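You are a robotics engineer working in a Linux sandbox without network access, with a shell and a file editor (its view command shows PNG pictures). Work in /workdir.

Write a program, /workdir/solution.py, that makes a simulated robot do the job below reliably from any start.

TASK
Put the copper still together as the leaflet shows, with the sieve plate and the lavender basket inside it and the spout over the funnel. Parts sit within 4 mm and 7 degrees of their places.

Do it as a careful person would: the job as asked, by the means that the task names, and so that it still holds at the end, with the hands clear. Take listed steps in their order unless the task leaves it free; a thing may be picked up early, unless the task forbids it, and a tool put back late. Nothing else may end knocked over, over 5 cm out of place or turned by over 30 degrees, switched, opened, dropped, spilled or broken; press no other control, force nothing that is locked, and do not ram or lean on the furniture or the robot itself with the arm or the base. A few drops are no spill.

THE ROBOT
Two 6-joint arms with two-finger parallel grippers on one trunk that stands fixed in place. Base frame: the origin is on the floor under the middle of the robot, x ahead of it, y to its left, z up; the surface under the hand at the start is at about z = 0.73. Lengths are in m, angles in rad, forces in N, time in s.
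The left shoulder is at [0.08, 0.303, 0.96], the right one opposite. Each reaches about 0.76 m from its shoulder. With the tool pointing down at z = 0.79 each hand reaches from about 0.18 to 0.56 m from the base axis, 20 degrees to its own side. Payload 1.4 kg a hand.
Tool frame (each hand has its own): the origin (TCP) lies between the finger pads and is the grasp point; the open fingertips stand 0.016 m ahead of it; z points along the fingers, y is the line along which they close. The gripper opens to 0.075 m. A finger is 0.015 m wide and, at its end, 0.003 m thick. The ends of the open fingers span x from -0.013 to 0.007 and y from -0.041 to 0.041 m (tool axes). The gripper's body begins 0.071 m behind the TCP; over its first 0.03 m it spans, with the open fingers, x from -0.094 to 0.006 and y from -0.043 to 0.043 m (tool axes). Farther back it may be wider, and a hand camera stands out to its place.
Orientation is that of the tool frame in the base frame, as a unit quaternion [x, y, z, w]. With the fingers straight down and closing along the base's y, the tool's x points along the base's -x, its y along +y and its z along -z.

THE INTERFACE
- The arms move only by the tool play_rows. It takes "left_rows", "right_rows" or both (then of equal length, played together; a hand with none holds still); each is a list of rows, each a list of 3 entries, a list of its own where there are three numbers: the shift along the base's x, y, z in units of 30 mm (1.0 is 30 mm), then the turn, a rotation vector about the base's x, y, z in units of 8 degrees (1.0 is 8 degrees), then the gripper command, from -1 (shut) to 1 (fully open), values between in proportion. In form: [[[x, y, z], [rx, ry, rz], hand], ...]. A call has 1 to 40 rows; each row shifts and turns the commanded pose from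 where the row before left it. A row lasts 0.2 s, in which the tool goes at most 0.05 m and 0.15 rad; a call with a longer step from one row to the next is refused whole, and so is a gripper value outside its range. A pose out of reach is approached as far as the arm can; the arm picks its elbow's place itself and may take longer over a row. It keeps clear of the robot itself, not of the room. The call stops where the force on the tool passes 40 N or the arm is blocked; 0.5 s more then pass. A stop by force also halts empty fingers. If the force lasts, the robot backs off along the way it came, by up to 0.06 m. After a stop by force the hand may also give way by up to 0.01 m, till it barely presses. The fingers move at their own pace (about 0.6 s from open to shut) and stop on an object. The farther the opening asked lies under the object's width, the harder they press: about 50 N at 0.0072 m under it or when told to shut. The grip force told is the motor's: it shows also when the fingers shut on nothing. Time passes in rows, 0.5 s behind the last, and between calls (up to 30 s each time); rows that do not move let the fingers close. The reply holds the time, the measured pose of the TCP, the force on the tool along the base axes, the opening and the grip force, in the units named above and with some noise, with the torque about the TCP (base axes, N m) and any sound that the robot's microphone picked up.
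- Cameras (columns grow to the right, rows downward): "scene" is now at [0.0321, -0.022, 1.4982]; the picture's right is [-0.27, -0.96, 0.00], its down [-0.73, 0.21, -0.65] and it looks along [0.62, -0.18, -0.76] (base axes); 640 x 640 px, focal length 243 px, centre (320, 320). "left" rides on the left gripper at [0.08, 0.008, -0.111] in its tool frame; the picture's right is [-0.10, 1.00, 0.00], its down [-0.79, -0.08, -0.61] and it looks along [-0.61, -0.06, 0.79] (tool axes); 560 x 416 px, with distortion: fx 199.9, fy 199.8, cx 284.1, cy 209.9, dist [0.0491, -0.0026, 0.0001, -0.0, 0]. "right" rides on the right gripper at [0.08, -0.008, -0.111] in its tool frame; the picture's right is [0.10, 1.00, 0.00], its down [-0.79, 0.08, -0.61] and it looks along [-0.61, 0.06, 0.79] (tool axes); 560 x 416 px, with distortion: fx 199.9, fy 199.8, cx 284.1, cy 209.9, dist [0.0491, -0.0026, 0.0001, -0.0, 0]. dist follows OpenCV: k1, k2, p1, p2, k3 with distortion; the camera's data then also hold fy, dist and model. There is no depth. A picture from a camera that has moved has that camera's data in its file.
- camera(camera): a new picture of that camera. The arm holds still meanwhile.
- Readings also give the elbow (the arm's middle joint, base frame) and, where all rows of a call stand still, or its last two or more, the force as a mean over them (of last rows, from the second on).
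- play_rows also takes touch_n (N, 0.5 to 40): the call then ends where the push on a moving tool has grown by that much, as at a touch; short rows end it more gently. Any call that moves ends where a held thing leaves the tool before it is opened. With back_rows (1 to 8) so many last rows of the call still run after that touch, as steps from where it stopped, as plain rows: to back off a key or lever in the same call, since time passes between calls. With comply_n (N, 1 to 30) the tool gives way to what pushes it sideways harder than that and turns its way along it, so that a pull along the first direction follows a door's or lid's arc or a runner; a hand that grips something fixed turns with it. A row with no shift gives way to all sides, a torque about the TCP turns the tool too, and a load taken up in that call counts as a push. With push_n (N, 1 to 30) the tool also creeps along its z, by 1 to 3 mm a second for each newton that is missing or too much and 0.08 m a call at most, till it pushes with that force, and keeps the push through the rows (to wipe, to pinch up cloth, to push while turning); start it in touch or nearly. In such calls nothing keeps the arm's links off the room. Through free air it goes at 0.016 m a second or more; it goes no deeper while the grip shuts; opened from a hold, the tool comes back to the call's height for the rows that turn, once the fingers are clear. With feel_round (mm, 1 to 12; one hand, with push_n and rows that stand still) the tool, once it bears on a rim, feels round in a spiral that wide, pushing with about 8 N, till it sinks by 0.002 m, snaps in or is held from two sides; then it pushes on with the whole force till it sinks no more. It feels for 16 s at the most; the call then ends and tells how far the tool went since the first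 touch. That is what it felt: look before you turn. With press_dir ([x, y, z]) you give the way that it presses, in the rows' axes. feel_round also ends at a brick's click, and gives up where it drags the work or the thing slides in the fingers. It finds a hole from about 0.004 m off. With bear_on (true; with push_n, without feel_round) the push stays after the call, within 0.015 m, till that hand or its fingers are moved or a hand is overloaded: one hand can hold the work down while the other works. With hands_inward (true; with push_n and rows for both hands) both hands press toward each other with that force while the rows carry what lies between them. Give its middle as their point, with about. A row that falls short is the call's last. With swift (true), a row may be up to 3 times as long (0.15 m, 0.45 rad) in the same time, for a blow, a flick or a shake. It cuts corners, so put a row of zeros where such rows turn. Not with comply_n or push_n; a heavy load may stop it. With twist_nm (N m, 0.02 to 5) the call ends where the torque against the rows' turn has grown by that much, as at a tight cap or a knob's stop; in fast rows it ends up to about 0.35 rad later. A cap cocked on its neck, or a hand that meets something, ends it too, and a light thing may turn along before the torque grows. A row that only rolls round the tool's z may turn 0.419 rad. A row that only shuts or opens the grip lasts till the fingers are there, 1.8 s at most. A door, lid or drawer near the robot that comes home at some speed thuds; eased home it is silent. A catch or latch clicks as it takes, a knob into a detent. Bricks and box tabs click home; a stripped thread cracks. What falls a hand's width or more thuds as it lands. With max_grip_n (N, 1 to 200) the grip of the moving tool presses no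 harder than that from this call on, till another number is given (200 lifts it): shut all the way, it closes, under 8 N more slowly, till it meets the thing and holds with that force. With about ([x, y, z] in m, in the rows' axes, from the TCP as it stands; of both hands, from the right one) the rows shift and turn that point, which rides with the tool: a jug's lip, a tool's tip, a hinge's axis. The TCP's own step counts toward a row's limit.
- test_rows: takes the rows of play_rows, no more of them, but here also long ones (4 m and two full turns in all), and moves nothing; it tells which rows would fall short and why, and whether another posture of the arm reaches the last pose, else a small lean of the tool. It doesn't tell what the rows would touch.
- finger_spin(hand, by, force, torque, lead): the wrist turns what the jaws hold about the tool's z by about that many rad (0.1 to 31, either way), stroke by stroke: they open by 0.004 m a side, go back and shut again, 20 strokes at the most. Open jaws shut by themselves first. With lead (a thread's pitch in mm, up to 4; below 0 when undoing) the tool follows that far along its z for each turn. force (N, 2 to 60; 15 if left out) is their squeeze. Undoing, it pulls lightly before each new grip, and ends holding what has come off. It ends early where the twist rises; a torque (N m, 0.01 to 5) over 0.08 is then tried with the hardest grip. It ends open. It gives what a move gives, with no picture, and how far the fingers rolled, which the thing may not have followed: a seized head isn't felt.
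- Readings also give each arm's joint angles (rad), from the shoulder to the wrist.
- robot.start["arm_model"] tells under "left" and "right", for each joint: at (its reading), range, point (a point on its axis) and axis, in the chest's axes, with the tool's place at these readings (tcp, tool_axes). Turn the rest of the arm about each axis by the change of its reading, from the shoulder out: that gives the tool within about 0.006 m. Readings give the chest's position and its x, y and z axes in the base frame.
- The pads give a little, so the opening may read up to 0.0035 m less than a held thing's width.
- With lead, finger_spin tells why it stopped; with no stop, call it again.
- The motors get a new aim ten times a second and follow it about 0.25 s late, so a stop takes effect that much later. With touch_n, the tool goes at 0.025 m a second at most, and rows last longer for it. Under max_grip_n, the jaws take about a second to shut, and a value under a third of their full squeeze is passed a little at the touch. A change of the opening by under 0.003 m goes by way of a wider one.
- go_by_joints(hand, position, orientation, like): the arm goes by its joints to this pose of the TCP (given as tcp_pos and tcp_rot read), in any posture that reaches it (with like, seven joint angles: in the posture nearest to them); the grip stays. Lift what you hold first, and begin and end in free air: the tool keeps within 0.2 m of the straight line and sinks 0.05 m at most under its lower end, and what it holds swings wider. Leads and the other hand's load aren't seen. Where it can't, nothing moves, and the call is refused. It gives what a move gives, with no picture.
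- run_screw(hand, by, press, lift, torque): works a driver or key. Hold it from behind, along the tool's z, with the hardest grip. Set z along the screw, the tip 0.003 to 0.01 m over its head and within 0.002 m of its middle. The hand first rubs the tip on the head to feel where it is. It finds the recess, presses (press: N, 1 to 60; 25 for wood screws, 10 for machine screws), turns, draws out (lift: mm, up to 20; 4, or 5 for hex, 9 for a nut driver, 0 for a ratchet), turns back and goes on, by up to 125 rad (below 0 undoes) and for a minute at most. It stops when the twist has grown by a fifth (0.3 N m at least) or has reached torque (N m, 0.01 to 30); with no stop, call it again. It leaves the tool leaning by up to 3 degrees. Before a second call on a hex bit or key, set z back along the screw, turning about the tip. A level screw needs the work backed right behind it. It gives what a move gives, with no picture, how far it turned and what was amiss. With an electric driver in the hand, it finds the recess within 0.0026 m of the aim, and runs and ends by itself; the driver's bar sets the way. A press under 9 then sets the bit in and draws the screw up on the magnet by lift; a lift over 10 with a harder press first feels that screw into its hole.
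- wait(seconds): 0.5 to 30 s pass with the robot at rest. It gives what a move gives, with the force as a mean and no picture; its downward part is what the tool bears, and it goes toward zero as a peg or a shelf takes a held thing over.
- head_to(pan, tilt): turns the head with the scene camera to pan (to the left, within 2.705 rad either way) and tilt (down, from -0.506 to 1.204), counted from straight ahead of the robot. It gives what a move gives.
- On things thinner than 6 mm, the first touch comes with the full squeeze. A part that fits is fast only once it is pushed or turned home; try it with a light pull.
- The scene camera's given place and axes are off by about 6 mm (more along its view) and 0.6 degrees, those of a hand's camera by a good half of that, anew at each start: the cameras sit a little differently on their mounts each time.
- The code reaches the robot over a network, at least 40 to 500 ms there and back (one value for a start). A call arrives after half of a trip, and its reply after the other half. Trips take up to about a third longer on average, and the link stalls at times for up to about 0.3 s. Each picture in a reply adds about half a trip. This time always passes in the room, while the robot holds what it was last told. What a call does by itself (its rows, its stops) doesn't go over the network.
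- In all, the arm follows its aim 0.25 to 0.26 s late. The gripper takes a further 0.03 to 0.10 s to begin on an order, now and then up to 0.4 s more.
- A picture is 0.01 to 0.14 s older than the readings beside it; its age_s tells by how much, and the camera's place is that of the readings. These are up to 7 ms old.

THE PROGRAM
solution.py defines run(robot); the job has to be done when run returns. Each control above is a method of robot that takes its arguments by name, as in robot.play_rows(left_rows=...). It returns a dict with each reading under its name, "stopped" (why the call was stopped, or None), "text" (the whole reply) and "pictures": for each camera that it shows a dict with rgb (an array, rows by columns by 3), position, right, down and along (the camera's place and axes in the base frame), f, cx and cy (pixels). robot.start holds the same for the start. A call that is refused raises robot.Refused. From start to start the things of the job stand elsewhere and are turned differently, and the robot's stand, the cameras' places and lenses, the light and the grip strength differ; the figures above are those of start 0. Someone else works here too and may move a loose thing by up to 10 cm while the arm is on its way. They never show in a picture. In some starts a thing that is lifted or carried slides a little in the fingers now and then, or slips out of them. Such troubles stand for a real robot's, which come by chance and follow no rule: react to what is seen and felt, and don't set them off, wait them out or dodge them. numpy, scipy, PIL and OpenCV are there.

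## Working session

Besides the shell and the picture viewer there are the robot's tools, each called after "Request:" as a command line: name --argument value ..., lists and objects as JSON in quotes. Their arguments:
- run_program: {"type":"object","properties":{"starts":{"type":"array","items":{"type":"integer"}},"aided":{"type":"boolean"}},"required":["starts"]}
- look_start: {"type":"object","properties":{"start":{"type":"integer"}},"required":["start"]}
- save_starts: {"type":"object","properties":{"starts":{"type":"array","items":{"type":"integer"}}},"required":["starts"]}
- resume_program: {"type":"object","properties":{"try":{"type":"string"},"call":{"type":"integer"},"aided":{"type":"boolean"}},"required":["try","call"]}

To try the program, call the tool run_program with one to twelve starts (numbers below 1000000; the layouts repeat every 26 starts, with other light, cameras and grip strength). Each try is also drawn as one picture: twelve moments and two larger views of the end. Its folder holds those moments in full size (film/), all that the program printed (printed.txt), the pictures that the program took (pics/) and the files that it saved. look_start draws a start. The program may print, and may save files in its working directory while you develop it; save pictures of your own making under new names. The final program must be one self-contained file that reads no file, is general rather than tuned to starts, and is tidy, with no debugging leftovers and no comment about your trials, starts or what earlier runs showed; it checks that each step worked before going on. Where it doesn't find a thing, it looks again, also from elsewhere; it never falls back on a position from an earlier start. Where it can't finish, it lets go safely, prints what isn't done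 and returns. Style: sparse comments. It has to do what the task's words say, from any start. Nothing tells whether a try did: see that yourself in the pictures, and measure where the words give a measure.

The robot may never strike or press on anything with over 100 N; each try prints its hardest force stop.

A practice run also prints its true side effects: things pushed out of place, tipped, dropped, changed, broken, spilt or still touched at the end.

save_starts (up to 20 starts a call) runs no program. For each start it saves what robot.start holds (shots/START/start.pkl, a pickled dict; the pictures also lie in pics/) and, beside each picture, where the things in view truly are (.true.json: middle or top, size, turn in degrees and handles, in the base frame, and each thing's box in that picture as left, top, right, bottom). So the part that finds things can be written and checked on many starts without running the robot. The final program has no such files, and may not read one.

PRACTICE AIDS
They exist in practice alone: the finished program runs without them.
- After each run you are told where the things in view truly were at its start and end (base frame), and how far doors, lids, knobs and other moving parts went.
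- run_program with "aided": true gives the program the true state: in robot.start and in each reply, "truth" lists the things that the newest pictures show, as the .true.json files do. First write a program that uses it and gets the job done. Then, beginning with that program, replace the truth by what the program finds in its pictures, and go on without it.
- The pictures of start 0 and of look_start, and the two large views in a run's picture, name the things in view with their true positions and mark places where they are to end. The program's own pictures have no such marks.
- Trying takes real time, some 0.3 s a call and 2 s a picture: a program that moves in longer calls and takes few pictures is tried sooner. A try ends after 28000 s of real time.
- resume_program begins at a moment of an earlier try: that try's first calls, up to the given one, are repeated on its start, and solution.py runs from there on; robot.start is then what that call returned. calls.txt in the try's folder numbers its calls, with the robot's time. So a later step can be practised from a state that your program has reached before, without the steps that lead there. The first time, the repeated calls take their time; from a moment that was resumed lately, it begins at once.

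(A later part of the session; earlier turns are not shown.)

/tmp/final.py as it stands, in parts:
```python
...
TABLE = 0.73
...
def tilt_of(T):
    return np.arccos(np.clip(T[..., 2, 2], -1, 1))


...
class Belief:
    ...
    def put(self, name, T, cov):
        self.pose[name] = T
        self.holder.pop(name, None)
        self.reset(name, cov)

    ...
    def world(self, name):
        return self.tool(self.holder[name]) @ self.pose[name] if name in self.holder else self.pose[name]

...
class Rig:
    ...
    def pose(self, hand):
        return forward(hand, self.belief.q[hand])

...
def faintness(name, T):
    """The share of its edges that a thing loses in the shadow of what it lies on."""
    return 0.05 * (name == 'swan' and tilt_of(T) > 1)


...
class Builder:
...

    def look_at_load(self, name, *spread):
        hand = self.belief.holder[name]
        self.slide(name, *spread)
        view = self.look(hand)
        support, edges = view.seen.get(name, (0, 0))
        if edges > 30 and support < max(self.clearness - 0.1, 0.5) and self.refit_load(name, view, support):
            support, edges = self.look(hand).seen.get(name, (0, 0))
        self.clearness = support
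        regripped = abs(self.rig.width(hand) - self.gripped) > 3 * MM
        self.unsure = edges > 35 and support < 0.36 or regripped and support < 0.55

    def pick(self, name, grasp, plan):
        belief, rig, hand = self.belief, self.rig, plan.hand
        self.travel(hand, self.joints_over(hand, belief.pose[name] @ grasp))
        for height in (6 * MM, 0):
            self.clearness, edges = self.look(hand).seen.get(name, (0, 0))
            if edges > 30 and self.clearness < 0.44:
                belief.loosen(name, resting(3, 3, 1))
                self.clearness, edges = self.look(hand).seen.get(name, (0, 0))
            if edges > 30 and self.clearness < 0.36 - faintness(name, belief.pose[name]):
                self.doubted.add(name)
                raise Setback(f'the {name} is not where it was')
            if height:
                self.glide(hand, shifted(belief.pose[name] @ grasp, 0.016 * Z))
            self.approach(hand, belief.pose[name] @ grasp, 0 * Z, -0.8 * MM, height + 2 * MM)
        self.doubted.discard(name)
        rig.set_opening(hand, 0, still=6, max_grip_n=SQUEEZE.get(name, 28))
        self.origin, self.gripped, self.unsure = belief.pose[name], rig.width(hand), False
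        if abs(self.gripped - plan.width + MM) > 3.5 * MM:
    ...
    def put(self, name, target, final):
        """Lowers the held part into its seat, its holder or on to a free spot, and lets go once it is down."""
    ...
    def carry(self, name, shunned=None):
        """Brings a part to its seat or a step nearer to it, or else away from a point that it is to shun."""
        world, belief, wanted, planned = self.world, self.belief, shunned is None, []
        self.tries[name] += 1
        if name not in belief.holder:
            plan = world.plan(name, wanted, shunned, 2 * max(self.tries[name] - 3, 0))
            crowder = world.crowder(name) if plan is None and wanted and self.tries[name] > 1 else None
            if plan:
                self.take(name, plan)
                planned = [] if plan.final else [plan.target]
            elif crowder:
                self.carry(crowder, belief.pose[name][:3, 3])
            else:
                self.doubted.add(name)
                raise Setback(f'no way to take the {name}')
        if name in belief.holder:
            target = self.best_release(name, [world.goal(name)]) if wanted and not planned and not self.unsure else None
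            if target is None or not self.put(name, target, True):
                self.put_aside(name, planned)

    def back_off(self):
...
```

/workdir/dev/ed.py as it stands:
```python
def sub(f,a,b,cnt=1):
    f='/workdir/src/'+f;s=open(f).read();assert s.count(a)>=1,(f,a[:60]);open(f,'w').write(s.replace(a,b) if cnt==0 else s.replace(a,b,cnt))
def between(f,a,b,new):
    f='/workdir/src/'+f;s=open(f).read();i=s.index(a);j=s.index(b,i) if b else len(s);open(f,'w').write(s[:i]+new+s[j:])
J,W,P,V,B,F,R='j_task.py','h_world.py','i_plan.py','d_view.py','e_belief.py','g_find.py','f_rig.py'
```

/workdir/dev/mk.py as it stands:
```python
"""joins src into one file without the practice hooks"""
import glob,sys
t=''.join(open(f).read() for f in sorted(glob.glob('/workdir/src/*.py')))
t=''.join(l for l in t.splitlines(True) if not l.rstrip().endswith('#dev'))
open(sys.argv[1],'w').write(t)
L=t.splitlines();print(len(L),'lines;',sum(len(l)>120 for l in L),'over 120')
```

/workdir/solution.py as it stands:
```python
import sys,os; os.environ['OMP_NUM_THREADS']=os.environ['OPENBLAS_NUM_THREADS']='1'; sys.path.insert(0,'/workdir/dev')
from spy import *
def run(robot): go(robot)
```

View /workdir/pics/a.png

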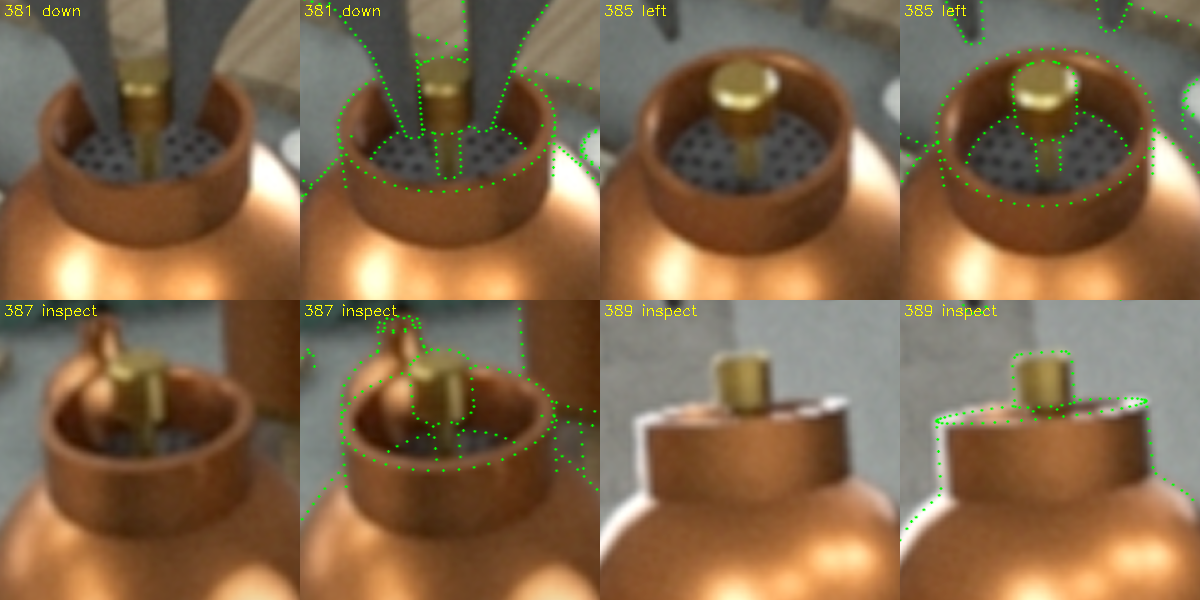

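```bash
cd /workdir/dev; export OMP_NUM_THREADS=1 OPENBLAS_NUM_THREADS=1; python - <<'E'
from ed import *
sub(W,'''    """The share of its edges that a thing loses in the shadow of what it lies on."""
    return 0.05 * (name == 'swan' and tilt_of(T) > 1)
''','''    """The share of its edges that a thing loses in the shadow of what it lies on or in."""
    sunk = name in ('sieve', 'basket') and T[2, 3] > TABLE + 0.09
    return 0.1 * sunk + 0.05 * (name == 'swan' and tilt_of(T) > 1)
''')
sub(J,'''    def look_at_load(self, name, *spread):''','''    def too_faint(self, name, support, edges):
        """Whether a close look fails to confirm a part. The bar sinks each time that this has held up the work."""
        return edges > 30 and support < 0.36 - faintness(name, self.belief.world(name)) - 0.03 * self.tries[name, 'faint']

    def look_at_load(self, name, *spread):''')
sub(J,"self.unsure = edges > 35 and support < 0.36 or regripped and support < 0.55","self.unsure = self.too_faint(name, support, edges - 5) or regripped and support < 0.55")
sub(J,"""            if edges > 30 and self.clearness < 0.36 - faintness(name, belief.pose[name]):
""","""            if self.too_faint(name, self.clearness, edges):
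                self.tries[name, 'faint'] += 1
""")
sub(J,"""            if target is None or not self.put(name, target, True):
""","""            if target is None or not self.put(name, target, True):
                self.tries[name, 'faint'] += self.unsure
""")
E
grep -n "unsure" ../src/j_task.py; python mk.py /tmp/final.py; awk 'length>120{print FNR": "$0}' /tmp/final.py
```

```text
30:        self.origin, self.spare, self.gripped, self.clearness, self.unsure = None, ROOMY, 0.0, 0.0, False
43:        return np.vstack([cloud, cloud - DANGLE * self.belief.tool(hand)[2, :3]]) if self.unsure else cloud
325:        self.unsure = self.too_faint(name, support, edges - 5) or regripped and support < 0.55
345:        self.origin, self.gripped, self.unsure = belief.pose[name], rig.width(hand), False
381:        in_holder = name == 'swan' and tilt_of(target) < 0.2 and not self.unsure
402:            if parent and self.unsure:
409:        mouth += DANGLE * self.unsure
484:        for targets in [as_it_is] if self.unsure else itertools.chain([planned, back], stopovers, [as_it_is]):
519:            target = self.best_release(name, [world.goal(name)]) if wanted and not planned and not self.unsure else None
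521:                self.tries[name, 'faint'] += self.unsure
2560 lines; 1 over 120
2284:         return edges > 30 and support < 0.36 - faintness(name, self.belief.world(name)) - 0.03 * self.tries[name, 'faint']
```

```bash
cd /workdir/dev; export OMP_NUM_THREADS=1 OPENBLAS_NUM_THREADS=1; python - <<'E'
from ed import *
sub(J,'''        return edges > 30 and support < 0.36 - faintness(name, self.belief.world(name)) - 0.03 * self.tries[name, 'faint']
''','''        bar = 0.36 - faintness(name, self.belief.world(name)) - 0.03 * self.tries[name, 'faint']
        return edges > 35 and support < bar
''')
sub(J,"self.too_faint(name, support, edges - 5)","self.too_faint(name, support, edges)")
E
grep -h FINAL ../runs/02[2-7]_*/notes.txt | cut -c11-150 | awk 'length<110'; python - <<'E'
import re,glob,numpy as np
R=[]
for f in glob.glob('/workdir/runs/02[0-7]_*/notes.txt'):
    l=[l for l in open(f) if 'FINAL' in l]
    if l:
        v=[float(x) for x in re.findall(r' [a-z]{2}([\d.]+)',l[0])]
        if len(v)==14 and max(v)<8: R.append(v)
R=np.array(R);print(len(R));print(R.mean(0).round(1));print(R.max(0));print(np.sort(R.max(1)))
E
```

```text
fl1.0 pi0.0 bu1.0 fu2.2 st1.0 bu0.5 bo1.0 co1.8 si1.4 co1.0 ba1.0 he1.0 sw2.1 th1.0t7
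fl1.3 pi0.2 bu1.0 fu2.5 st1.3 bu0.4y2 bo1.0 co1.9 si1.5 co1.5 ba1.0 he2.0 sw1.7 th2.4
fl0.8 pi0.4 bu1.3 fu1.8 st1.3 bu0.8 bo2.2 co2.1 si2.2 co2.1 ba3.1 he2.2 sw2.3 th3.2
fl0.6 pi0.4 bu0.7 fu1.4 st0.8 bu1.4y2 bo1.6 co2.5 si1.6 co1.6 ba0.7 he1.6 sw1.9 th1.9
fl1.7 pi0.2 bu0.9 fu2.4 st1.0 bu1.7 bo1.0 co1.8 si0.1 co0.1 ba0.1 he0.1 sw0.7 th1.7
fl1.3 pi0.4 bu1.1 fu2.0 st1.5 bu1.2 bo1.8 co2.3 si2.5 co1.5 ba2.5 he1.8 sw0.9y2 th2.9
fl1.7 pi0.5 bu0.8 fu1.0 st2.2 bu0.9 bo3.0 co1.6 si3.0 co1.6 ba2.2 he1.6 sw1.8 th2.4
fl1.0 pi0.0 bu1.0 fu1.4 st0.0 bu1.1 bo0.0 co2.7 si1.0 co1.0 ba1.0 he0.0 sw342.1t114y13z-181 th352.3z-233
fl1.5 pi1.1 bu0.9 fu1.6 st1.7 bu0.7 bo2.3 co2.0 si1.7 co2.3 ba3.1 he2.7 sw1.9 th1.9
fl0.2 pi0.2 bu1.7 fu1.1 st1.7 bu0.5 bo2.6 co2.1 si3.5 co3.5 ba3.6 he2.5 sw2.8 th3.4
fl2.1 pi1.3 bu1.2 fu2.3 st0.6 bu1.6 bo1.9 co1.8 si1.9 co1.2 ba2.6 he1.2 sw1.6 th2.4
fl1.5 pi0.5 bu0.7 fu0.5 st1.0 bu0.7 bo1.9 co1.8 si1.9 co1.9 ba2.5 he1.9 sw1.3 th1.2
fl0.6 pi0.2 bu0.1 fu0.4 st1.4 bu0.5y-2 bo0.9 co1.8 si0.1 co1.4 ba1.0 he1.0 sw1.1 th3.1
fl1.6 pi0.2 bu0.5 fu2.4 st1.0 bu0.5 bo1.7 co1.8 si1.7 co1.7 ba2.4 he2.6 sw0.8 th1.8
fl0.2 pi0.2 bu0.6 fu0.9 st1.9 bu1.3 bo1.9 co1.8 si1.6 co1.9 ba0.6 he1.6 sw1.0 th2.7
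fl1.7 pi0.7 bu1.4 fu1.6 st0.4 bu0.4 bo0.8 co1.6 si1.0 co0.8 ba1.6 he0.8 sw1.4 th1.9
fl1.0 pi0.0 bu1.0 fu1.0 st0.0 bu0.5y-2 bo1.0 co1.8 si1.0 co1.4 ba2.2 he1.0 sw342.5t96y-108z-175 th436.6z-233
fl1.4 pi1.0 bu1.0 fu2.0 st1.4 bu1.1 bo1.4 co2.1 si1.0 co2.2 ba2.0 he2.8 sw2.5 th3.0
fl1.3 pi1.1 bu0.5 fu2.3 st0.5 bu1.8 bo1.5 co2.3 si0.5 co1.8 ba2.5 he1.8 sw293.6t97y6z-191 th399.4z-233
fl1.4 pi0.0t180 bu0.0 fu0.0 st1.0 bu0.5 bo2.0 co2.5 si1.4 co1.4 ba2.2 he2.2 sw272.6t97y155z-191 th435.5z-233
fl1.9 pi0.9 bu1.0 fu2.9 st1.0 bu1.9 bo2.4 co2.8 si2.4 co2.9 ba2.9 he2.9 sw311.2t114y16z-181 th323.0z-233
fl1.2 pi0.4 bu1.5 fu0.3 st1.5 bu1.2 bo2.5 co2.0 si2.5 co2.7 ba3.5 he2.5 sw2.5 th2.7
fl0.7 pi1.1 bu0.5 fu1.5 st0.8 bu1.0 bo1.6 co2.8 si1.6 co0.8 ba0.9 he1.6 sw1.0y2 th1.9
fl1.0 pi0.5 bu0.8 fu1.0 st2.2 bu1.4 bo3.0 co2.1 si3.6 co2.2 ba3.6 he2.2 sw2.6 th3.1
fl1.4 pi0.0 bu1.0 fu2.2 st1.0 bu1.1 bo1.0 co2.1 si1.0 co1.4 ba2.2 he1.4 sw2.1 th1.7
fl1.4 pi0.2 bu1.0 fu1.4 st1.4 bu1.0 bo1.0 co2.7 si0.1 co1.0 ba2.2 he1.0 sw2.2 th1.4
fl0.3 pi0.4 bu1.8 fu0.7 st1.5 bu1.2 bo1.5 co2.3 si1.5 co1.5 ba0.5 he1.8 sw0.8 th1.1
fl2.1 pi0.8 bu1.2 fu1.4 st0.6 bu1.8 bo1.6 co2.0 si1.9 co1.6 ba1.6 he1.0 sw1.8 th2.0
23
[1.2 0.5 1.  1.5 1.3 1.  1.7 2.  1.7 1.6 1.9 1.7 1.7 2.2]
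[2.1 1.3 1.8 2.5 2.2 1.8 3.  2.8 3.6 3.5 3.6 2.8 2.8 3.4]
[1.9 2.1 2.2 2.2 2.3 2.4 2.5 2.5 2.5 2.6 2.6 2.7 2.7 2.8 2.9 3.  3.  3.1
 3.1 3.2 3.5 3.6 3.6]
```

```bash
cd /workdir/dev; python mk.py /workdir/solution.py; wc /workdir/solution.py; ls /workdir /workdir/src /workdir/runs | head -120
```

```text
2561 lines; 0 over 120
  2561  16714 133048 /workdir/solution.py
/workdir:
dev
lay.py
pics
runs
shots
solution.py
src
start0

/workdir/runs:
002_start1
004_start0
005_start0
006_start0
006_start13
006_start15
007_start0
007_start13
007_start14
007_start15
007_start16
007_start17
007_start19
008_start0
009_start0
010_start0
011_start23
011_start3
011_start8
012_start0
012_start1
012_start10
012_start11
012_start12
012_start13
012_start2
012_start4
012_start5
012_start6
012_start7
012_start9
013_start14
013_start15
013_start16
013_start17
013_start18
013_start19
013_start20
013_start21
013_start22
013_start24
013_start25
014_start2
014_start4
015_start0
016_start0
016_start2
016_start4
016_start5
016_start6
016_start7
017_start1
018_start5
018_start7
019_start0
019_start1
019_start12
019_start13
019_start14
019_start3
019_start8
019_start9
020_start8
021_start0
022_start0
022_start10
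022_start11
022_start12
022_start14
022_start15
022_start17
022_start8
023_start11
024_start10
024_start16
024_start18
024_start19
024_start20
024_start21
024_start22
024_start23
025_start2
025_start24
025_start25
025_start4
025_start5
025_start6
026_start10
026_start2
026_start6
026_start7
027_start28
027_start29
027_start33
027_start34
027_start36
027_start41
027_start43
027_start45

/workdir/src:
a_geom.py
b_arm.py
c_shapes.py
d_view.py
e_belief.py
f_rig.py
g_find.py
h_world.py
```

```bash
cd /workdir; python -m pyflakes solution.py 2>&1 | head; python -c "import ast;ast.parse(open('solution.py').read())"; grep -n -i -E "truth|#dev|open\(|pickle|dev\b|start [0-9]|trial|run [0-9]|imwrite|debug" solution.py | head -30; grep -n "^import\|^from" solution.py; grep -c "#" solution.py; df -h /workdir | tail -1; free -m
```

```text
python3.13: No module named pyflakes
2:import collections
3:import contextlib
4:import copy
5:import functools
6:import itertools
8:import cv2
9:import numpy as np
10:from scipy.sparse.csgraph import dijkstra
11:from scipy.spatial import ConvexHull
26
/dev/vda        252G  8.8G   73G  11% /
               total        used        free      shared  buff/cache   available
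Mem:            3984         387        3318          13         543        3597
Swap:              0           0           0
```

```bash
cd /workdir; sed -n 1,700p solution.py
```

```text
"""Assembles the copper still: model-based vision, self-calibration, regrasp planning and guarded insertion."""
import collections
import contextlib
import copy
import functools
import itertools

import cv2
import numpy as np
from scipy.sparse.csgraph import dijkstra
from scipy.spatial import ConvexHull

cv2.setNumThreads(1)
MM, DEG = 1e-3, np.pi / 180
X, Y, Z = np.eye(3)
TABLE = 0.73
norm = np.linalg.norm


# ---------------------------------------------------------------- geometry

def rot(vector):
    return cv2.Rodrigues(np.asarray(vector, float))[0]


def rotvec(R):
    axis = np.array([R[2, 1] - R[1, 2], R[0, 2] - R[2, 0], R[1, 0] - R[0, 1]]) / 2
    sine, cosine = norm(axis), (R[0, 0] + R[1, 1] + R[2, 2] - 1) / 2
    if sine < 1e-6:
        return axis if cosine > 0 else cv2.Rodrigues(np.ascontiguousarray(R[:3, :3]))[0].ravel()
    return axis * np.arctan2(sine, cosine) / sine


def turns(axis, angles):
    """Rotation matrices about the x, y or z axis (0, 1, 2) for an array of angles."""
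    c, s = np.cos(angles), np.sin(angles)
    i, j = (axis + 1) % 3, (axis + 2) % 3
    R = np.zeros(np.shape(angles) + (3, 3))
    R[..., axis, axis], R[..., i, i], R[..., j, j], R[..., i, j], R[..., j, i] = 1, c, c, -s, s
    return R


def spins(count, period=2 * np.pi):
    return turns(2, np.arange(count) * period / count)


def frame(p=(0, 0, 0), R=np.eye(3)):
    T = np.zeros(np.broadcast_shapes(np.shape(p)[:-1], np.shape(R)[:-2]) + (4, 4))
    T[..., :3, :3], T[..., :3, 3], T[..., 3, 3] = R, p, 1
    return T


def flat(x, y, z, yaw=0.0):
    return frame((x, y, z), turns(2, yaw))


def inv(T):
    R = np.swapaxes(T[..., :3, :3], -1, -2)
    return frame(-(R @ T[..., :3, 3:])[..., 0], R)


def apply(T, points):
    return points @ np.swapaxes(T[..., :3, :3], -1, -2) + (T[..., None, :3, 3] if T.ndim > 2 else T[:3, 3])


def shifted(T, by):
    return frame(T[..., :3, 3] + by, T[..., :3, :3])


def nudged(T, twist):
    return frame(T[:3, 3] + twist[:3], rot(twist[3:]) @ T[:3, :3])


def difference(A, B):
    return np.r_[A[:3, 3] - B[:3, 3], rotvec(A[:3, :3] @ B[:3, :3].T)]


def unit(v):
    return v / (norm(v, axis=-1, keepdims=True) + 1e-12)


def cross(a, b):
    return a[..., [1, 2, 0]] * b[..., [2, 0, 1]] - a[..., [2, 0, 1]] * b[..., [1, 2, 0]]


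def dot(a, b):
    return np.einsum('...i,...i->...', a, b)


def skew(v):
    return np.array([[0, -v[2], v[1]], [v[2], 0, -v[0]], [-v[1], v[0], 0]])


def lever(p):
    """Turns a twist about the point p into a twist about the origin."""
    A = np.eye(6)
    A[:3, 3:] = skew(p)
    return A


def aligning(a, b):
    """The smallest rotation that takes the direction a to b."""
    axis = cross(a, b)
    if norm(axis) < 1e-9:
        return np.eye(3) if a @ b > 0 else rot(np.pi * unit(cross(a, a[[1, 2, 0]] + 0.1 * X)))
    return rot(unit(axis) * np.arctan2(norm(axis), a @ b))


def tilt_of(T):
    return np.arccos(np.clip(T[..., 2, 2], -1, 1))


def yaw_of(T):
    return np.arctan2(T[..., 1, 0] - T[..., 0, 1], T[..., 0, 0] + T[..., 1, 1])


def wrap(angle, period=2 * np.pi):
    return (angle + period / 2) % period - period / 2


def spread(lengths, step):
    """Evenly spaced samples on several curves: the curve of each sample and its fraction along it."""
    counts = np.ceil(np.asarray(lengths) / step).astype(int)
    which = np.repeat(np.arange(len(counts)), counts)
    return which, (np.arange(len(which)) - (np.cumsum(counts) - counts)[which] + 0.5) / counts[which]


def segment_distance(points, a, b):
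    """Distances from points (..., n, 3) to segments (..., m, 3), as (..., n, m)."""
    d, p = (b - a)[..., None, :, :], points[..., None, :] - a[..., None, :, :]
    t = np.clip(dot(p, d) / (dot(d, d) + 1e-12), 0, 1)
    return norm(p - t[..., None] * d, axis=-1)


ANY, COPPER, BRASS, BLUE, PURPLE, BLACK, WHITE, STEEL, PINE, WALNUT, GREY, GREEN = range(12)


def edge_rows(point, tangent, side, lift, near, far, tag):
    """Edge samples: place, direction, the side facing away from colour `near`, a way off the surface, colours."""
    rows = np.empty((len(point), 15))
    rows[:, :3], rows[:, 3:6], rows[:, 6:9], rows[:, 9:12] = point, tangent, side, lift
    rows[:, 12], rows[:, 13], rows[:, 14] = near, far, tag
    return rows


class Lathe:
    """A solid of revolution. Profile in mm, from the bottom outwards and up; a third entry changes the colour."""

    def __init__(self, profile, at=(0, 0, 0), vague=()):
        self.at, self.vague = np.array(at) * MM, list(vague)
        self.rz = np.array([p[:2] for p in profile], float) * MM
        colours = itertools.accumulate(profile[1:-1], lambda c, p: p[2] if p[2:] else c, initial=profile[0][2])
        self.colour = np.array(list(colours))
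        self.length = norm(np.diff(self.rz, axis=0), axis=1)
        self.along = np.diff(self.rz, axis=0) / self.length[:, None]
        self.normal = self.along[:, ::-1] * (1, -1)
        self.offset = dot(self.normal, self.rz[:-1])

    @staticmethod
    def swept(rz, phi):
        return np.stack([rz[:, 0] * np.cos(phi), rz[:, 0] * np.sin(phi), rz[:, 1]], 1)

    def edges(self, eye, step):
        eye = eye - self.at
        rho, phi0 = np.hypot(*eye[:2]) + 1e-9, np.arctan2(eye[1], eye[0])
        cosine = (self.offset - self.normal[:, 1] * eye[2]) / (self.normal[:, 0] * rho + 1e-12)
        k, t = spread(self.length * (abs(cosine) < 1) * (self.length > 0.4 * step), step)
        phi = phi0 + np.r_[np.arccos(cosine[k]), -np.arccos(cosine[k])]
        k, t = np.tile(k, 2), np.tile(t, 2)
        out = self.swept(self.normal[k], phi)
        flanks = edge_rows(self.swept(self.rz[k] + self.along[k] * (t * self.length[k])[:, None], phi) + self.at,
                           self.swept(self.along[k], phi), out, out, self.colour[k], ANY, k + t)
        radii = self.rz[1:-1, 0].copy()
        radii[[v - 1 for v in self.vague]] = 0
        k, t = spread(2 * np.pi * radii, step)
        phi = phi0 + 2 * np.pi * t
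        point = self.swept(self.rz[k + 1], phi)
        n0, n1 = self.swept(self.normal[k], phi), self.swept(self.normal[k + 1], phi)
        front0, front1 = dot(n0, eye - point) > 0, dot(n1, eye - point) > 0
        c0, c1 = self.colour[k], self.colour[k + 1]
        both = front0 & front1
        keep = (both & ((dot(n0, n1) < 0.6) | (c0 != c1))) | (
            (front0 != front1) & (dot(self.normal[k], self.along[k + 1]) < 0))
        side = np.where(both[:, None], self.swept(self.along[k] + self.along[k + 1], phi), n0 + n1)
        rims = edge_rows(point + self.at, np.stack([-np.sin(phi), np.cos(phi), 0 * phi], 1), side, unit(n0 + n1),
                         np.where(front0, c0, c1), np.where(both, c1, ANY), k + 1)
        return np.vstack([flanks, rims[keep]])

    def hides(self, eye, points):
        o, d = eye - self.at, points - eye
        nr, nz = self.normal.T
        c, dz = self.offset - nz * o[2], nz * d[:, 2:]
        dd, od, oo = dot(d[:, :2], d[:, :2])[:, None], (d[:, :2] @ o[:2])[:, None], o[:2] @ o[:2]
        a, b = nr ** 2 * dd - dz ** 2 + 1e-18, nr ** 2 * od + dz * c
        disc = c * c * dd + 2 * c * dz * od + dz * dz * oo - nr ** 2 * (oo * dd - od * od)
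        root = abs(nr) * np.sqrt(np.maximum(disc, 0))
        t = np.array([-b - root, -b + root]) / a
        r = np.sqrt(np.maximum(oo + t * (2 * od + t * dd), 0)) - self.rz[:-1, 0]
        z = o[2] + t * d[:, 2:] - self.rz[:-1, 1]
        s = r * self.along[:, 0] + z * self.along[:, 1]
        return ((t > 0) & (t < 1) & (s >= 0) & (s <= self.length) & (abs(r * nr + z * nz) < 1e-6)).any((0, 2))

    def cloud(self, step):
        k, t = spread(self.length, step)
        rz = np.vstack([self.rz[k] + self.along[k] * (t * self.length[k])[:, None], self.rz[1:-1]])
        k, t = spread(2 * np.pi * rz[:, 0], step)
        return self.swept(rz[k], 2 * np.pi * t) + self.at


class Hull:
    """A convex solid from its corners in mm."""

    def __init__(self, corners, colour, crease=0.6):
        self.corners, self.colour, self.crease = np.array(corners, float) * MM, colour, crease
        hull = ConvexHull(self.corners)
        self.triangles, planes = hull.simplices, hull.equations
        self.planes = planes[np.unique(planes.round(6), axis=0, return_index=True)[1]]
        pairs = [(f, g) for f, near in enumerate(hull.neighbors) for g in near
                 if f < g and planes[f, :3] @ planes[g, :3] < 0.99999]
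        self.ends = np.array([np.intersect1d(*hull.simplices[[f, g]]) for f, g in pairs])
        self.faces = planes[np.array(pairs), :3]

    def edges(self, eye, step):
        a, b = self.corners[self.ends.T]
        front = dot(self.faces, (eye - a)[:, None]) > 0
        both = front.all(1)
        keep = np.where(both, dot(self.faces[:, 0], self.faces[:, 1]) < self.crease, front.any(1))
        k, t = spread(norm(b - a, axis=1) * keep, step)
        out = unit(self.faces.sum(1))[k]
        side = np.where(both[k, None], (self.faces[:, 1] - self.faces[:, 0])[k], out)
        return edge_rows(a[k] + (b - a)[k] * t[:, None], unit(b - a)[k], side, out, self.colour,
                         np.where(both[k], self.colour, ANY), k + t)

    def hides(self, eye, points):
        rate = (points - eye) @ self.planes[:, :3].T
        t = -(self.planes[:, :3] @ eye + self.planes[:, 3]) / (rate + 1e-15)
        return np.where(rate < 0, t, 0).max(1, initial=0) < np.where(rate >= 0, t, 1).min(1, initial=1)

    def distance(self, points):
        return (points @ self.planes[:, :3].T + self.planes[:, 3]).max(-1)

    def cloud(self, step):
        points = []
        for a, b, c in self.corners[self.triangles]:
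            a, b, c = max([(a, b, c), (b, c, a), (c, a, b)], key=lambda t: -norm(t[1] - t[2]))
            for s in np.linspace(0, 1, int(max(norm(b - a), norm(c - a)) / step) + 2):
                points.append(np.linspace(a + s * (b - a), a + s * (c - a), int(s * norm(b - c) / step) + 2))
        return np.vstack(points)


def box(x, y, z, colour):
    return Hull(list(itertools.product(x, y, z)), colour)


class Tube:
    """A round tube along a path in mm."""

    def __init__(self, path, radius, colour):
        self.path, self.radius, self.colour = np.array(path, float) * MM, radius * MM, colour

    def samples(self, step):
        d = np.diff(self.path, axis=0)
        k, t = spread(norm(d, axis=1), step)
        return self.path[k] + d[k] * t[:, None], unit(d)[k], k + t

    def edges(self, eye, step):
        centre, tangent, tag = self.samples(step)
        out = unit(cross(tangent, eye - centre))
        return np.vstack([edge_rows(centre + s * self.radius * out, tangent, s * out, s * out, self.colour, ANY, tag)
                          for s in (1, -1)])

    def hides(self, eye, points):
        centres = self.samples(0.7 * self.radius)[0]
        return segment_distance(centres, np.broadcast_to(eye, points.shape), points).min(0) < self.radius

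    def cloud(self, step):
        centre, tangent, _ = self.samples(step)
        u = unit(cross(tangent, Y + 0.01 * X))
        v = cross(tangent, u)
        return np.vstack([centre + self.radius * (np.cos(a) * u + np.sin(a) * v) for a in np.arange(8) * np.pi / 4])


class Mark:
    """A closed outline on a level face, anticlockwise in mm: the rim of a hole or a label."""

    def __init__(self, outline, z, inside, outside):
        self.path = np.array([(*p, z) for p in list(outline) + [outline[0]]], float) * MM
        self.colour, self.outside = inside, outside

    def edges(self, eye, step):
        d = np.diff(self.path, axis=0)
        run = np.r_[0, np.cumsum(norm(d, axis=1))]
        place = np.interp(spread(run[-1:], step)[1] * run[-1], run, np.arange(len(run)))
        k = place.astype(int)
        return edge_rows(self.path[k] + d[k] * (place - k)[:, None], unit(d)[k], cross(unit(d)[k], Z), Z,
                         self.colour, self.outside, place)

    def hides(self, eye, points):
        return np.zeros(len(points), bool)

    def cloud(self, step):
        return self.path


def circle(x, y, r):
    return [(x + r * np.cos(a), y + r * np.sin(a)) for a in np.arange(48) * np.pi / 24]


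def rectangle(x, y, a, b):
    return [(x - a, y - b), (x + a, y - b), (x + a, y + b), (x - a, y + b)]


def thinned(points, step):
    return points[np.unique(np.floor(points / step).astype(int), axis=0, return_index=True)[1]]


class Shape:
    def __init__(self, *pieces, step=3 * MM):
        self.pieces, clouds = pieces, [p.cloud(step) for p in pieces]
        self.cloud = thinned(np.vstack(clouds), 0.8 * step)
        self.centre = (self.cloud.min(0) + self.cloud.max(0)) / 2
        self.radius = norm(self.cloud - self.centre, axis=1).max() + step / 2
        self.girth = np.median(np.ptp(self.cloud, axis=0))
        hulls = [ConvexHull(np.vstack([c, c - 0.1 * MM * Z]) if isinstance(p, Mark) else c)
                 for p, c in zip(pieces, clouds)]
        self.hulls, self.planes = [h.points[h.vertices] for h in hulls], [h.equations for h in hulls]
        self.colours = {int(c) for p in pieces for c in np.ravel(p.colour)}

    def distance(self, points):
        """Roughly how far points lie outside the convex pieces."""
        return np.min([(points @ planes[:, :3].T + planes[:, 3]).max(-1) for planes in self.planes], 0)

    def hides(self, eye, points):
        hidden = np.zeros(len(points), bool)
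        near = np.flatnonzero(segment_distance(self.centre[None], np.broadcast_to(eye, points.shape), points)[0]
                              < self.radius)
        if len(near):
            hidden[near] = np.any([p.hides(eye, points[near]) for p in self.pieces], 0)
        return hidden

    def edges(self, eye, step):
        parts = [p.edges(eye, step) for p in self.pieces]
        rows = np.vstack(parts)
        rows[:, 14] += 100 * np.repeat(np.arange(len(parts)), [len(p) for p in parts])
        return rows[~self.hides(eye, rows[:, :3] + 0.25 * MM * rows[:, 9:12])]


# ---------------------------------------------------------------- the arms

HANDS = {'left': 1, 'right': -1}
DOWN = np.diag([-1.0, 1.0, -1.0])
UPPER_ARM, FOREARM, WRIST, TOOL = 0.264, np.array([0.245, 0, 0.06]), 0.074, np.array([0.044, 0, 0.1663])
LOWEST = np.array([-2.5, -1.53, 0.035, -1.535, -1.535, -2.059])
HIGHEST = np.array([2.5, 2.05, 3.05, 1.535, 1.535, 2.059])
OPEN = 0.075


def other(hand):
    return 'left' if hand == 'right' else 'right'


def root(hand):
    return np.array([0.06, 0.3 * HANDS[hand], 0.96])


def chain(hand, q):
    """For joint angles (..., 6): a point on each joint's axis, the axes and the tool's pose."""
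    swing = turns(2, q[..., 0])
    shoulder = root(hand) + 0.02 * swing[..., 0]
    elbow = shoulder + UPPER_ARM * (swing @ turns(1, q[..., 1]))[..., 2]
    pitch = elbow + swing @ turns(1, q[..., 1] + q[..., 2] - np.pi / 2) @ FOREARM
    link = swing @ turns(1, q[..., 1:4].sum(-1) - np.pi)
    wrist = pitch - WRIST * link[..., 2]
    flange = link @ turns(0, q[..., 4])
    R = flange @ turns(2, q[..., 5]) @ DOWN
    points = np.stack([root(hand) + 0 * wrist, shoulder, elbow, pitch, wrist, wrist], -2)
< truncated lines 377-449 >
..., 0.01)])),
    'stove': Part('base', (-85, 0, 16), 0, [(26, 48, 58)],
                  Lathe([(26.5, 0, BLACK), (29, 0), (29, 48), (26.5, 48), (26.5, 0.01)])),
    'bucket': Part('pillar', (0, 0, 68), 1, [(32, 69, 56.6)],
                   Lathe([(0, 10, COPPER), (28.3, 10), (28.3, 68.7), (27.5, 70), (26.2, 70), (25.8, 68), (25.8, 12.5),
                          (0, 12.5)], vague=[6]),
                   box((-19, 19), (-19, 19), (0, 10), BRASS),
                   Tube([(28, 0, 20), (59.5, 0, 19), (62, 0, 16.5), (62, 0, 9)], 3, BRASS)),
    'boiler': Part('stove', (0, 0, 42), 0, [(56, 70, 42)],
                   Lathe([(0, 0, COPPER), (23, 0), (23.8, 1.4), (29.1, 5.7), (31.7, 9.5), (33.6, 14.3),
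                          (36.7, 26.7, BRASS), (37.4, 28), (36.7, 29.3, COPPER), (34.9, 41.3), (27.5, 51), (21, 56),
                          (21, 70), (18.6, 70), (18.6, 56), (0, 56)], vague=[13, 14])),
    'coil': Part('bucket', (0, 0, 12.5), 0, [(65, 78, 18), (20, 42, 48)],
                 Lathe([(0, 0, COPPER), (23.6, 0), (24.9, 1.2), (24.9, 3), (24, 4), (24, 42), (18, 42), (18, 3),
                        (4.3, 3), (4.3, 65), (9, 65), (9, 78), (6.6, 78), (5.2, 75), (5.2, 68), (0, 68)],
                       vague=[4, 5, 6, 7, 8])),
    'sieve': Part('boiler', (0, 0, 53.5), 0, [(16.4, 26, 12)],
                  Lathe([(0, 0, STEEL), (17, 0), (17, 2), (2.4, 2, BRASS), (2.4, 16.4), (6, 16.4), (6, 25.5), (5, 26.5),
                         (0, 26.5)])),
    'column': Part('boiler', (0, 0, 62), 0, [(22, 52, 42)],
                   Lathe([(13, 0, COPPER), (16.8, 0), (16.8, 8), (21, 8), (21, 43.5, BRASS), (21.6, 45), (21.6, 47.3),
                          (21, 48.7, COPPER), (21, 52), (18.6, 52), (18.6, 25), (13, 25), (13, 0.01)], vague=[10, 11])),
    'basket': Part('column', (0, 0, 24), 0, [(28, 37.5, 12), (1, 16, 34.4)],
                   Lathe([(0, 0, ANY), (16, 0), (17.2, 1.1), (17.2, 16), (15.8, 15.8, PURPLE), (2.4, 15.2, ANY),
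                          (2.4, 28, BRASS), (6, 28), (6, 37), (5, 38), (0, 38)], vague=[5])),
    'helmet': Part('column', (0, 0, 44), 0, [(46, 56, 18)],
                   Lathe([(0, 0, COPPER), (16.8, 0), (16.8, 8), (21, 8), (25.1, 12), (27.8, 19.7), (26.6, 28.1),
                          (20.3, 36.1), (11.8, 41.6), (9, 45.7), (9, 56), (6.6, 56), (5.2, 53), (5.2, 46), (0, 46)])),
    'swan': Part('helmet', (60, 0, -9), 1, [((-60, 0, 76), (-60, 0, 91), 18), ((-20, 0, 85), (0, 0, 82.3), 8.8)],
                 Lathe([(0, 56, BRASS), (2.6, 56), (4, 59), (4, 65), (9, 65), (9, 91), (4.2, 91), (4.2, 77.5),
                        (0, 77.5)], at=(-60, 0, 0), vague=[7]),
                 Lathe([(0, 0, BRASS), (2.6, 0), (4, 3), (4, 9), (8, 9), (8, 17), (0, 17)], at=(60, 0, 0)),
                 Tube(SWAN_PATH, 4.2, COPPER)),
    'thermometer': Part('swan', (-60, 0, 77.5), 0, [(21, 31, 26)],
                        Lathe([(0, 0, STEEL), (2.9, 0), (2.9, 21), (13, 21), (13, 31), (12.2, 31, WHITE), (0, 31)])),
}
MAKESHIFT_GRIPS = {
    'pillar': [(0, 35, 18)], 'funnel': [(0, 9.4, 8.6)], 'stove': [(0, 26, 58)], 'bucket': [(10, 32, 56.6)],
    'boiler': [(0, 4, 54)], 'coil': [(0, 20, 48.5)], 'sieve': [(-1, 3, 34)], 'column': [(0, 8, 33.6), (8, 22, 42)],
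    'helmet': [(0, 8, 33.6), (18, 26, 55)], 'thermometer': [(2, 19, 5.8)],
    'swan': [((60, 0, 9), (60, 0, 17), 16), ((-60, 0, 65), (-60, 0, 76), 18)]
            + [(SWAN_PATH[k], SWAN_PATH[k + 1], 8.8) for k in (1, 3, 4, 5)],
}
SHAPES = {name: part.shape for name, part in PARTS.items()} | {
    'base': Shape(box((-145, 145), (-60, 60), (0, 16), WALNUT),
                  Lathe([(16.3, 16, BRASS), (25.3, 16), (25.3, 20), (23.7, 22), (16.3, 22), (16.3, 16.01)],
                        at=(-85, 0, 0)),
                  Mark(circle(97, 0, 18), 16, WALNUT, WALNUT), Mark(rectangle(35, 0, 9.6, 9.6), 16, WALNUT, WALNUT),
                  Mark(rectangle(0, -47, 45, 6.5), 16, WHITE, WALNUT)),
    'boiler board': Shape(box((-100, 100), (-145, 145), (0, 12), PINE)),
    'cooler board': Shape(box((-100, 100), (-145, 145), (0, 16), PINE),
                          Lathe([(0, 16, PINE), (9, 16), (9, 72), (0, 72)], at=(-60, 112, 0))),
    'leaflet': Shape(Hull([(x, y, z) for x in (-210, 210) for y, z in ((-96, 0), (-92, 0), (44, 264), (40, 265))], ANY),
                     step=4 * MM),
    'table': Shape(Hull([(x, y, z) for x, y in rectangle(0, 0, 350, 530) for z in (0, -0.1)], GREY), step=0.05),
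}
SWAN_SIDES = [aligning(unit(np.array([-0.075, side, -0.1])), Z) for side in (1, -1)]
TUB = Shape(PARTS['bucket'].shape.pieces[0])


# ---------------------------------------------------------------- the gripper (mm, tool axes)

def finger(side):
    sections = [(15, -2.6, 6.6, -0.3, 2.6), (-12, -26, 6.9, -0.2, 6.9), (-30.2, -42.3, 7.8, 1.2, 13.3),
                (-48, -65.7, 8, 2.7, 20.5), (-55, -88.5, 8.1, 2.6, 22.6), (-67, -89, 8.5, 3.5, 22)]
    hulls = [Hull([(x, side * y, s[0]) for s in pair for x in s[1:3] for y in s[3:]], BLACK, crease=-2)
             for pair in zip(sections, sections[1:])]
    for hull in hulls:
        z = hull.corners[hull.ends, 2]
        real = (z[:, 0] != z[:, 1]) | (z[:, 0] > 0)
        hull.ends, hull.faces = hull.ends[real], hull.faces[real]
    return Shape(*hulls)


FINGERS = {side: finger(side) for side in (1, -1)}
PALM = Shape(box((-94, 8), (-60, 60), (-84, -67), BLACK), box((-94, 8), (-46, 46), (-101, -84), BLACK),
             box((-60, -20), (-40, 40), (-70, -60), BLACK),
             Lathe([(0, -200, BLACK), (32, -200), (32, -101), (0, -101)], at=(-44, 0, 0)), step=6 * MM)
CAMERAS = {hand: Shape(Hull(apply(mount, box((-14, 14), (-14, 14), (-27, -1), BLACK).corners) / MM, BLACK),
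                       Tube([(-15, 0, -118), apply(mount, -0.015 * Z) / MM], 8, BLACK), step=6 * MM)
           for hand, mount in MOUNT.items()}
LIMB_RADIUS = 0.047
PLATFORM = Shape(box((-170, 168), (-445, 445), (810, 842), BLACK), step=0.05)


def limbs(hand, q):
    """Centres of the spheres that cover an arm from its upper arm to its wrist."""
    points, axes, _ = chain(hand, q)
    shoulder, elbow, pitch, wrist = (points[..., k, :] for k in (1, 2, 3, 4))
    return np.stack([shoulder + t * (elbow - shoulder) for t in (0.6, 0.8)]
                    + [elbow + t * (pitch - elbow) for t in np.linspace(0, 1, 6)]
                    + [wrist, wrist + 0.04 * axes[..., 4, :]], -2)


# ---------------------------------------------------------------- pictures

GLARE = 0.4  # pixels by which the bright side of an edge spreads over the dark one

# Mean, spread and correlations of each material's log colour (R/G, G/B, G) relative to the table's.
MATERIALS = {
    COPPER: (0.54, 0.57, -0.73, 0.14, 0.18, 0.40, 0.85, -0.72, -0.59),
    BRASS: (0.21, 0.56, -0.34, 0.08, 0.22, 0.44, 0.83, -0.68, -0.49),
    BLUE: (-0.28, -0.33, -0.13, 0.08, 0.08, 0.22, 0.76, -0.34, 0),
    PURPLE: (0.19, -0.44, -0.67, 0.05, 0.08, 0.25, 0, 0, 0),
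    BLACK: (0.01, -0.04, -1.3, 0.055, 0.07, 0.40, 0.69, 0, 0),
    WHITE: (0.02, 0, 0.24, 0.035, 0.04, 0.30, 0.6, 0, -0.3),
    STEEL: (0, -0.03, -0.08, 0.04, 0.05, 0.32, 0.75, 0, -0.2),
    PINE: (0.16, 0.19, -0.10, 0.046, 0.07, 0.22, 0.88, -0.47, -0.44),
    WALNUT: (0.13, 0.05, -0.45, 0.06, 0.06, 0.25, 0.86, -0.75, -0.65),
    GREY: (0, 0, 0, 0.038, 0.045, 0.16, 0.85, 0, 0),
    GREEN: (-0.38, 0.1, -0.5, 0.1, 0.06, 0.3, -0.3, 0.3, 0),
}
TINT_LOW, TINT_STEP, TINT_BINS = np.array([-1, -1, -3]), np.array([0.025, 0.025, 0.125]), np.array([88, 100, 36])


def tints(rgb):
    r, g, b = np.moveaxis(np.log(rgb + np.float32(6)), -1, 0)
    return np.stack([r - g, g - b, g], -1)


def likeness_table():
    """For each material and tint: how well the material explains it, next to the one that does so best."""
    grid = (np.indices(TINT_BINS).reshape(3, -1).T + 0.5) * TINT_STEP + TINT_LOW
    density = np.full((len(MATERIALS) + 1, len(grid)), 0.02, np.float32)
    for colour, (*m, ab, al, bl) in MATERIALS.items():
        cov = np.array([[1, ab, al], [ab, 1, bl], [al, bl, 1]]) * np.outer(m[3:], m[3:])
        far = dot((grid - m[:3]) @ np.linalg.inv(cov), grid - m[:3])
        density[colour] = 0.07 * (1 + far / 5) ** -4 / np.sqrt(np.linalg.det(cov))
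    density[ANY] = density.max(0)
    return density / (density + 0.1 * density[ANY]) * 1.1


LIKENESS = likeness_table()


class View:
    """One picture with its lens, and the camera pose that is believed for it."""

    def __init__(self, name, picture):
        self.name, self.rgb = name, np.ascontiguousarray(picture['rgb'][..., :3], np.uint8)
        u, _, v = np.linalg.svd(np.array([picture['right'], picture['down'], picture['along']], float).T)
        self.told = self.pose = frame(picture['position'], u @ v)
        self.f = np.array([picture['f'], picture.get('fy', picture['f'])], float)
        self.c = np.array([picture['cx'], picture['cy']], float)
        self.k = np.array(picture.get('dist', (0, 0)), float)[:2]
        self.size = np.array(self.rgb.shape[1::-1])
        self.q, self.width, self.seen, self.fixed, self.blockers, self.white = {}, {}, {}, [], [], None

    def balance(self):
        """Takes the table's colour from the spots where it should be bare."""
        spots = np.mgrid[0.27:0.8:0.02, -0.5:0.3:0.02, TABLE:1].reshape(3, -1).T
        spots = spots[self.project(spots)[1]]
        spots = spots[~self.hidden(spots + MM * Z)]
        x, y = self.project(spots)[0].astype(int).T
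        seen = tints(self.rgb[y, x] if len(spots) > 20 else self.rgb[::9, ::9].reshape(-1, 3))
        self.white = np.array([-0.04, -0.03, 4.9])
        for width in (2.5, 2, 1.5, 1, 1):
            weight = np.exp(-0.5 * norm((seen - self.white) / (0.04, 0.04, 0.25) / width, axis=1) ** 2) + 1e-12
            self.white = weight @ seen / weight.sum()

    def tint_bins(self, rgb):
        if self.white is None:
            self.balance()
        bins = ((tints(rgb) - self.white - TINT_LOW) / TINT_STEP).astype(int)
        return np.ravel_multi_index(np.moveaxis(bins, -1, 0), TINT_BINS, 'clip').astype(np.int32)

    def project(self, points):
        """Pixels of world points, and whether they lie in the picture."""
        p = (points - self.pose[:3, 3]) @ self.pose[:3, :3]
        x = p[..., :2] / np.maximum(p[..., 2:], 1e-3)
        r2 = np.minimum(dot(x, x), 4)[..., None]
        pixels = x * (1 + r2 * (self.k[0] + r2 * self.k[1])) * self.f + self.c
        return pixels, (p[..., 2] > 0.02) & (pixels > 3).all(-1) & (pixels < self.size - 4).all(-1)

    def slope(self, points):
        """How the pixels of world points move with them, (n, 2, 3)."""
        p = (points - self.pose[:3, 3]) @ self.pose[:3, :3]
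        x = p[:, :2] / p[:, 2:]
        r2 = dot(x, x)[:, None, None]
        lens = (1 + r2 * (self.k[0] + r2 * self.k[1])) * np.eye(2) \
            + 2 * (self.k[0] + 2 * r2 * self.k[1]) * x[:, :, None] * x[:, None]
        pinhole = np.concatenate([np.broadcast_to(np.eye(2), lens.shape), -x[:, :, None]], 2) / p[:, 2:, None]
        return self.f[:, None] * lens @ pinhole @ self.pose[:3, :3].T

    def may_show(self, shape, T):
        towards = apply(T, shape.centre) - self.pose[:3, 3]
        distance = norm(towards)
        if distance < 1.2 * shape.radius:
            return True
        off_axis = np.arccos(towards @ self.pose[:3, 2] / distance)
        return off_axis < 1.05 + np.arcsin(shape.radius / distance) and shape.radius * self.f[0] > 4 * distance

    def hidden(self, points, skip=None):
        hidden = np.zeros(len(points), bool)
        for name, shape, T in self.blockers:
            if name != skip and len(points):
                back = inv(T)
                hidden |= shape.hides(apply(back, self.pose[:3, 3]), apply(back, points))
        return hidden


class Outline:
    """The edges of a shape as a view should show them, and the picture's edges found near them."""

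    def __init__(self, view, shape, T, name=None, spacing=2.5, alone=False):
        eye = view.pose[:3, 3]
        self.view, self.range = view, norm(apply(T, shape.centre) - eye)
        step = max(spacing * self.range / view.f[0], shape.radius / 40)
        rows = shape.edges(apply(inv(T), eye), step)
        points = apply(T, rows[:, :3])
        keep = view.project(points)[1]
        if not alone:
            keep[keep] = ~view.hidden(points[keep] + 0.4 * MM * rows[keep, 9:12] @ T[:3, :3].T, name)
        rows, points = rows[keep], points[keep]
        slope = view.slope(points)
        tangent = (slope @ (rows[:, 3:6] @ T[:3, :3].T)[..., None])[..., 0]
        side = (slope @ (rows[:, 6:9] @ T[:3, :3].T)[..., None])[..., 0]
        normal = unit(tangent[:, ::-1] * (1, -1))
        self.normal = normal * np.where(dot(normal, side) < 0, -1, 1)[:, None]
        self.rows, self.points, self.pixels = rows, points, view.project(points)[0]
        self.weight = np.minimum(norm(tangent, axis=1) * step / spacing, 1)
        pull = np.einsum('ni,nij->nj', self.normal, slope)
        self.jacobian = np.hstack([pull, cross(points, pull)])

    def __len__(self):
        return len(self.points)

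    def search(self, reach, count=4):
        """Keeps the strongest edges across each sample within `reach` pixels, with their plausibility."""
        offsets = np.arange(-reach - 0.5, reach + 0.6, 0.5)
        at = (self.pixels[:, None] + self.normal[:, None] * offsets[:, None]).astype(np.float32)
        gx, gy = (cv2.remap(g, at, None, cv2.INTER_CUBIC) for g in gradients(self.view))
        nx, ny = self.normal.T[:, :, None, None].astype(np.float32)
        across, along = norm(gx * nx + gy * ny, axis=2), norm(gy * nx - gx * ny, axis=2)
        before, middle, after = across[:, :-2], across[:, 1:-1], across[:, 2:]
        strength = np.maximum(middle - 1.5 * along[:, 1:-1], 0) * (middle > before) * (middle >= after)
        best = np.argsort(-strength / (1 + abs(offsets[1:-1]) / reach), axis=1)[:, :count]
        before, middle, after, strength = (np.take_along_axis(a, best, 1) for a in (before, middle, after, strength))
        peak = np.clip((after - before) / (2 * middle - before - after + 1e-6), -2, 2)
        self.found = offsets[1:-1][best] + 0.25 * peak
        at = self.pixels[:, None] + self.normal[:, None] * self.found[..., None]
        near, far = (cv2.remap(self.view.rgb, (at + s * self.normal[:, None]).astype(np.float32), None,
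                               cv2.INTER_LINEAR).astype(int) for s in (-1.5, 1.5))
        self.found += GLARE * (far - near).sum(2) / ((far + near).sum(2) + 3)
        self.trust = strength / (strength + 6)
        for rgb, colour in ((near, self.rows[:, 12:13]), (far, self.rows[:, 13:14])):
            self.trust *= 0.12 + 0.88 * LIKENESS[colour.astype(int), self.view.tint_bins(rgb)]
        return self

    def match(self, moved, blur):
        """For samples moved by so many pixels: how sure each has an edge, and how far on that edge lies."""
        miss = self.found - moved[:, None]
```

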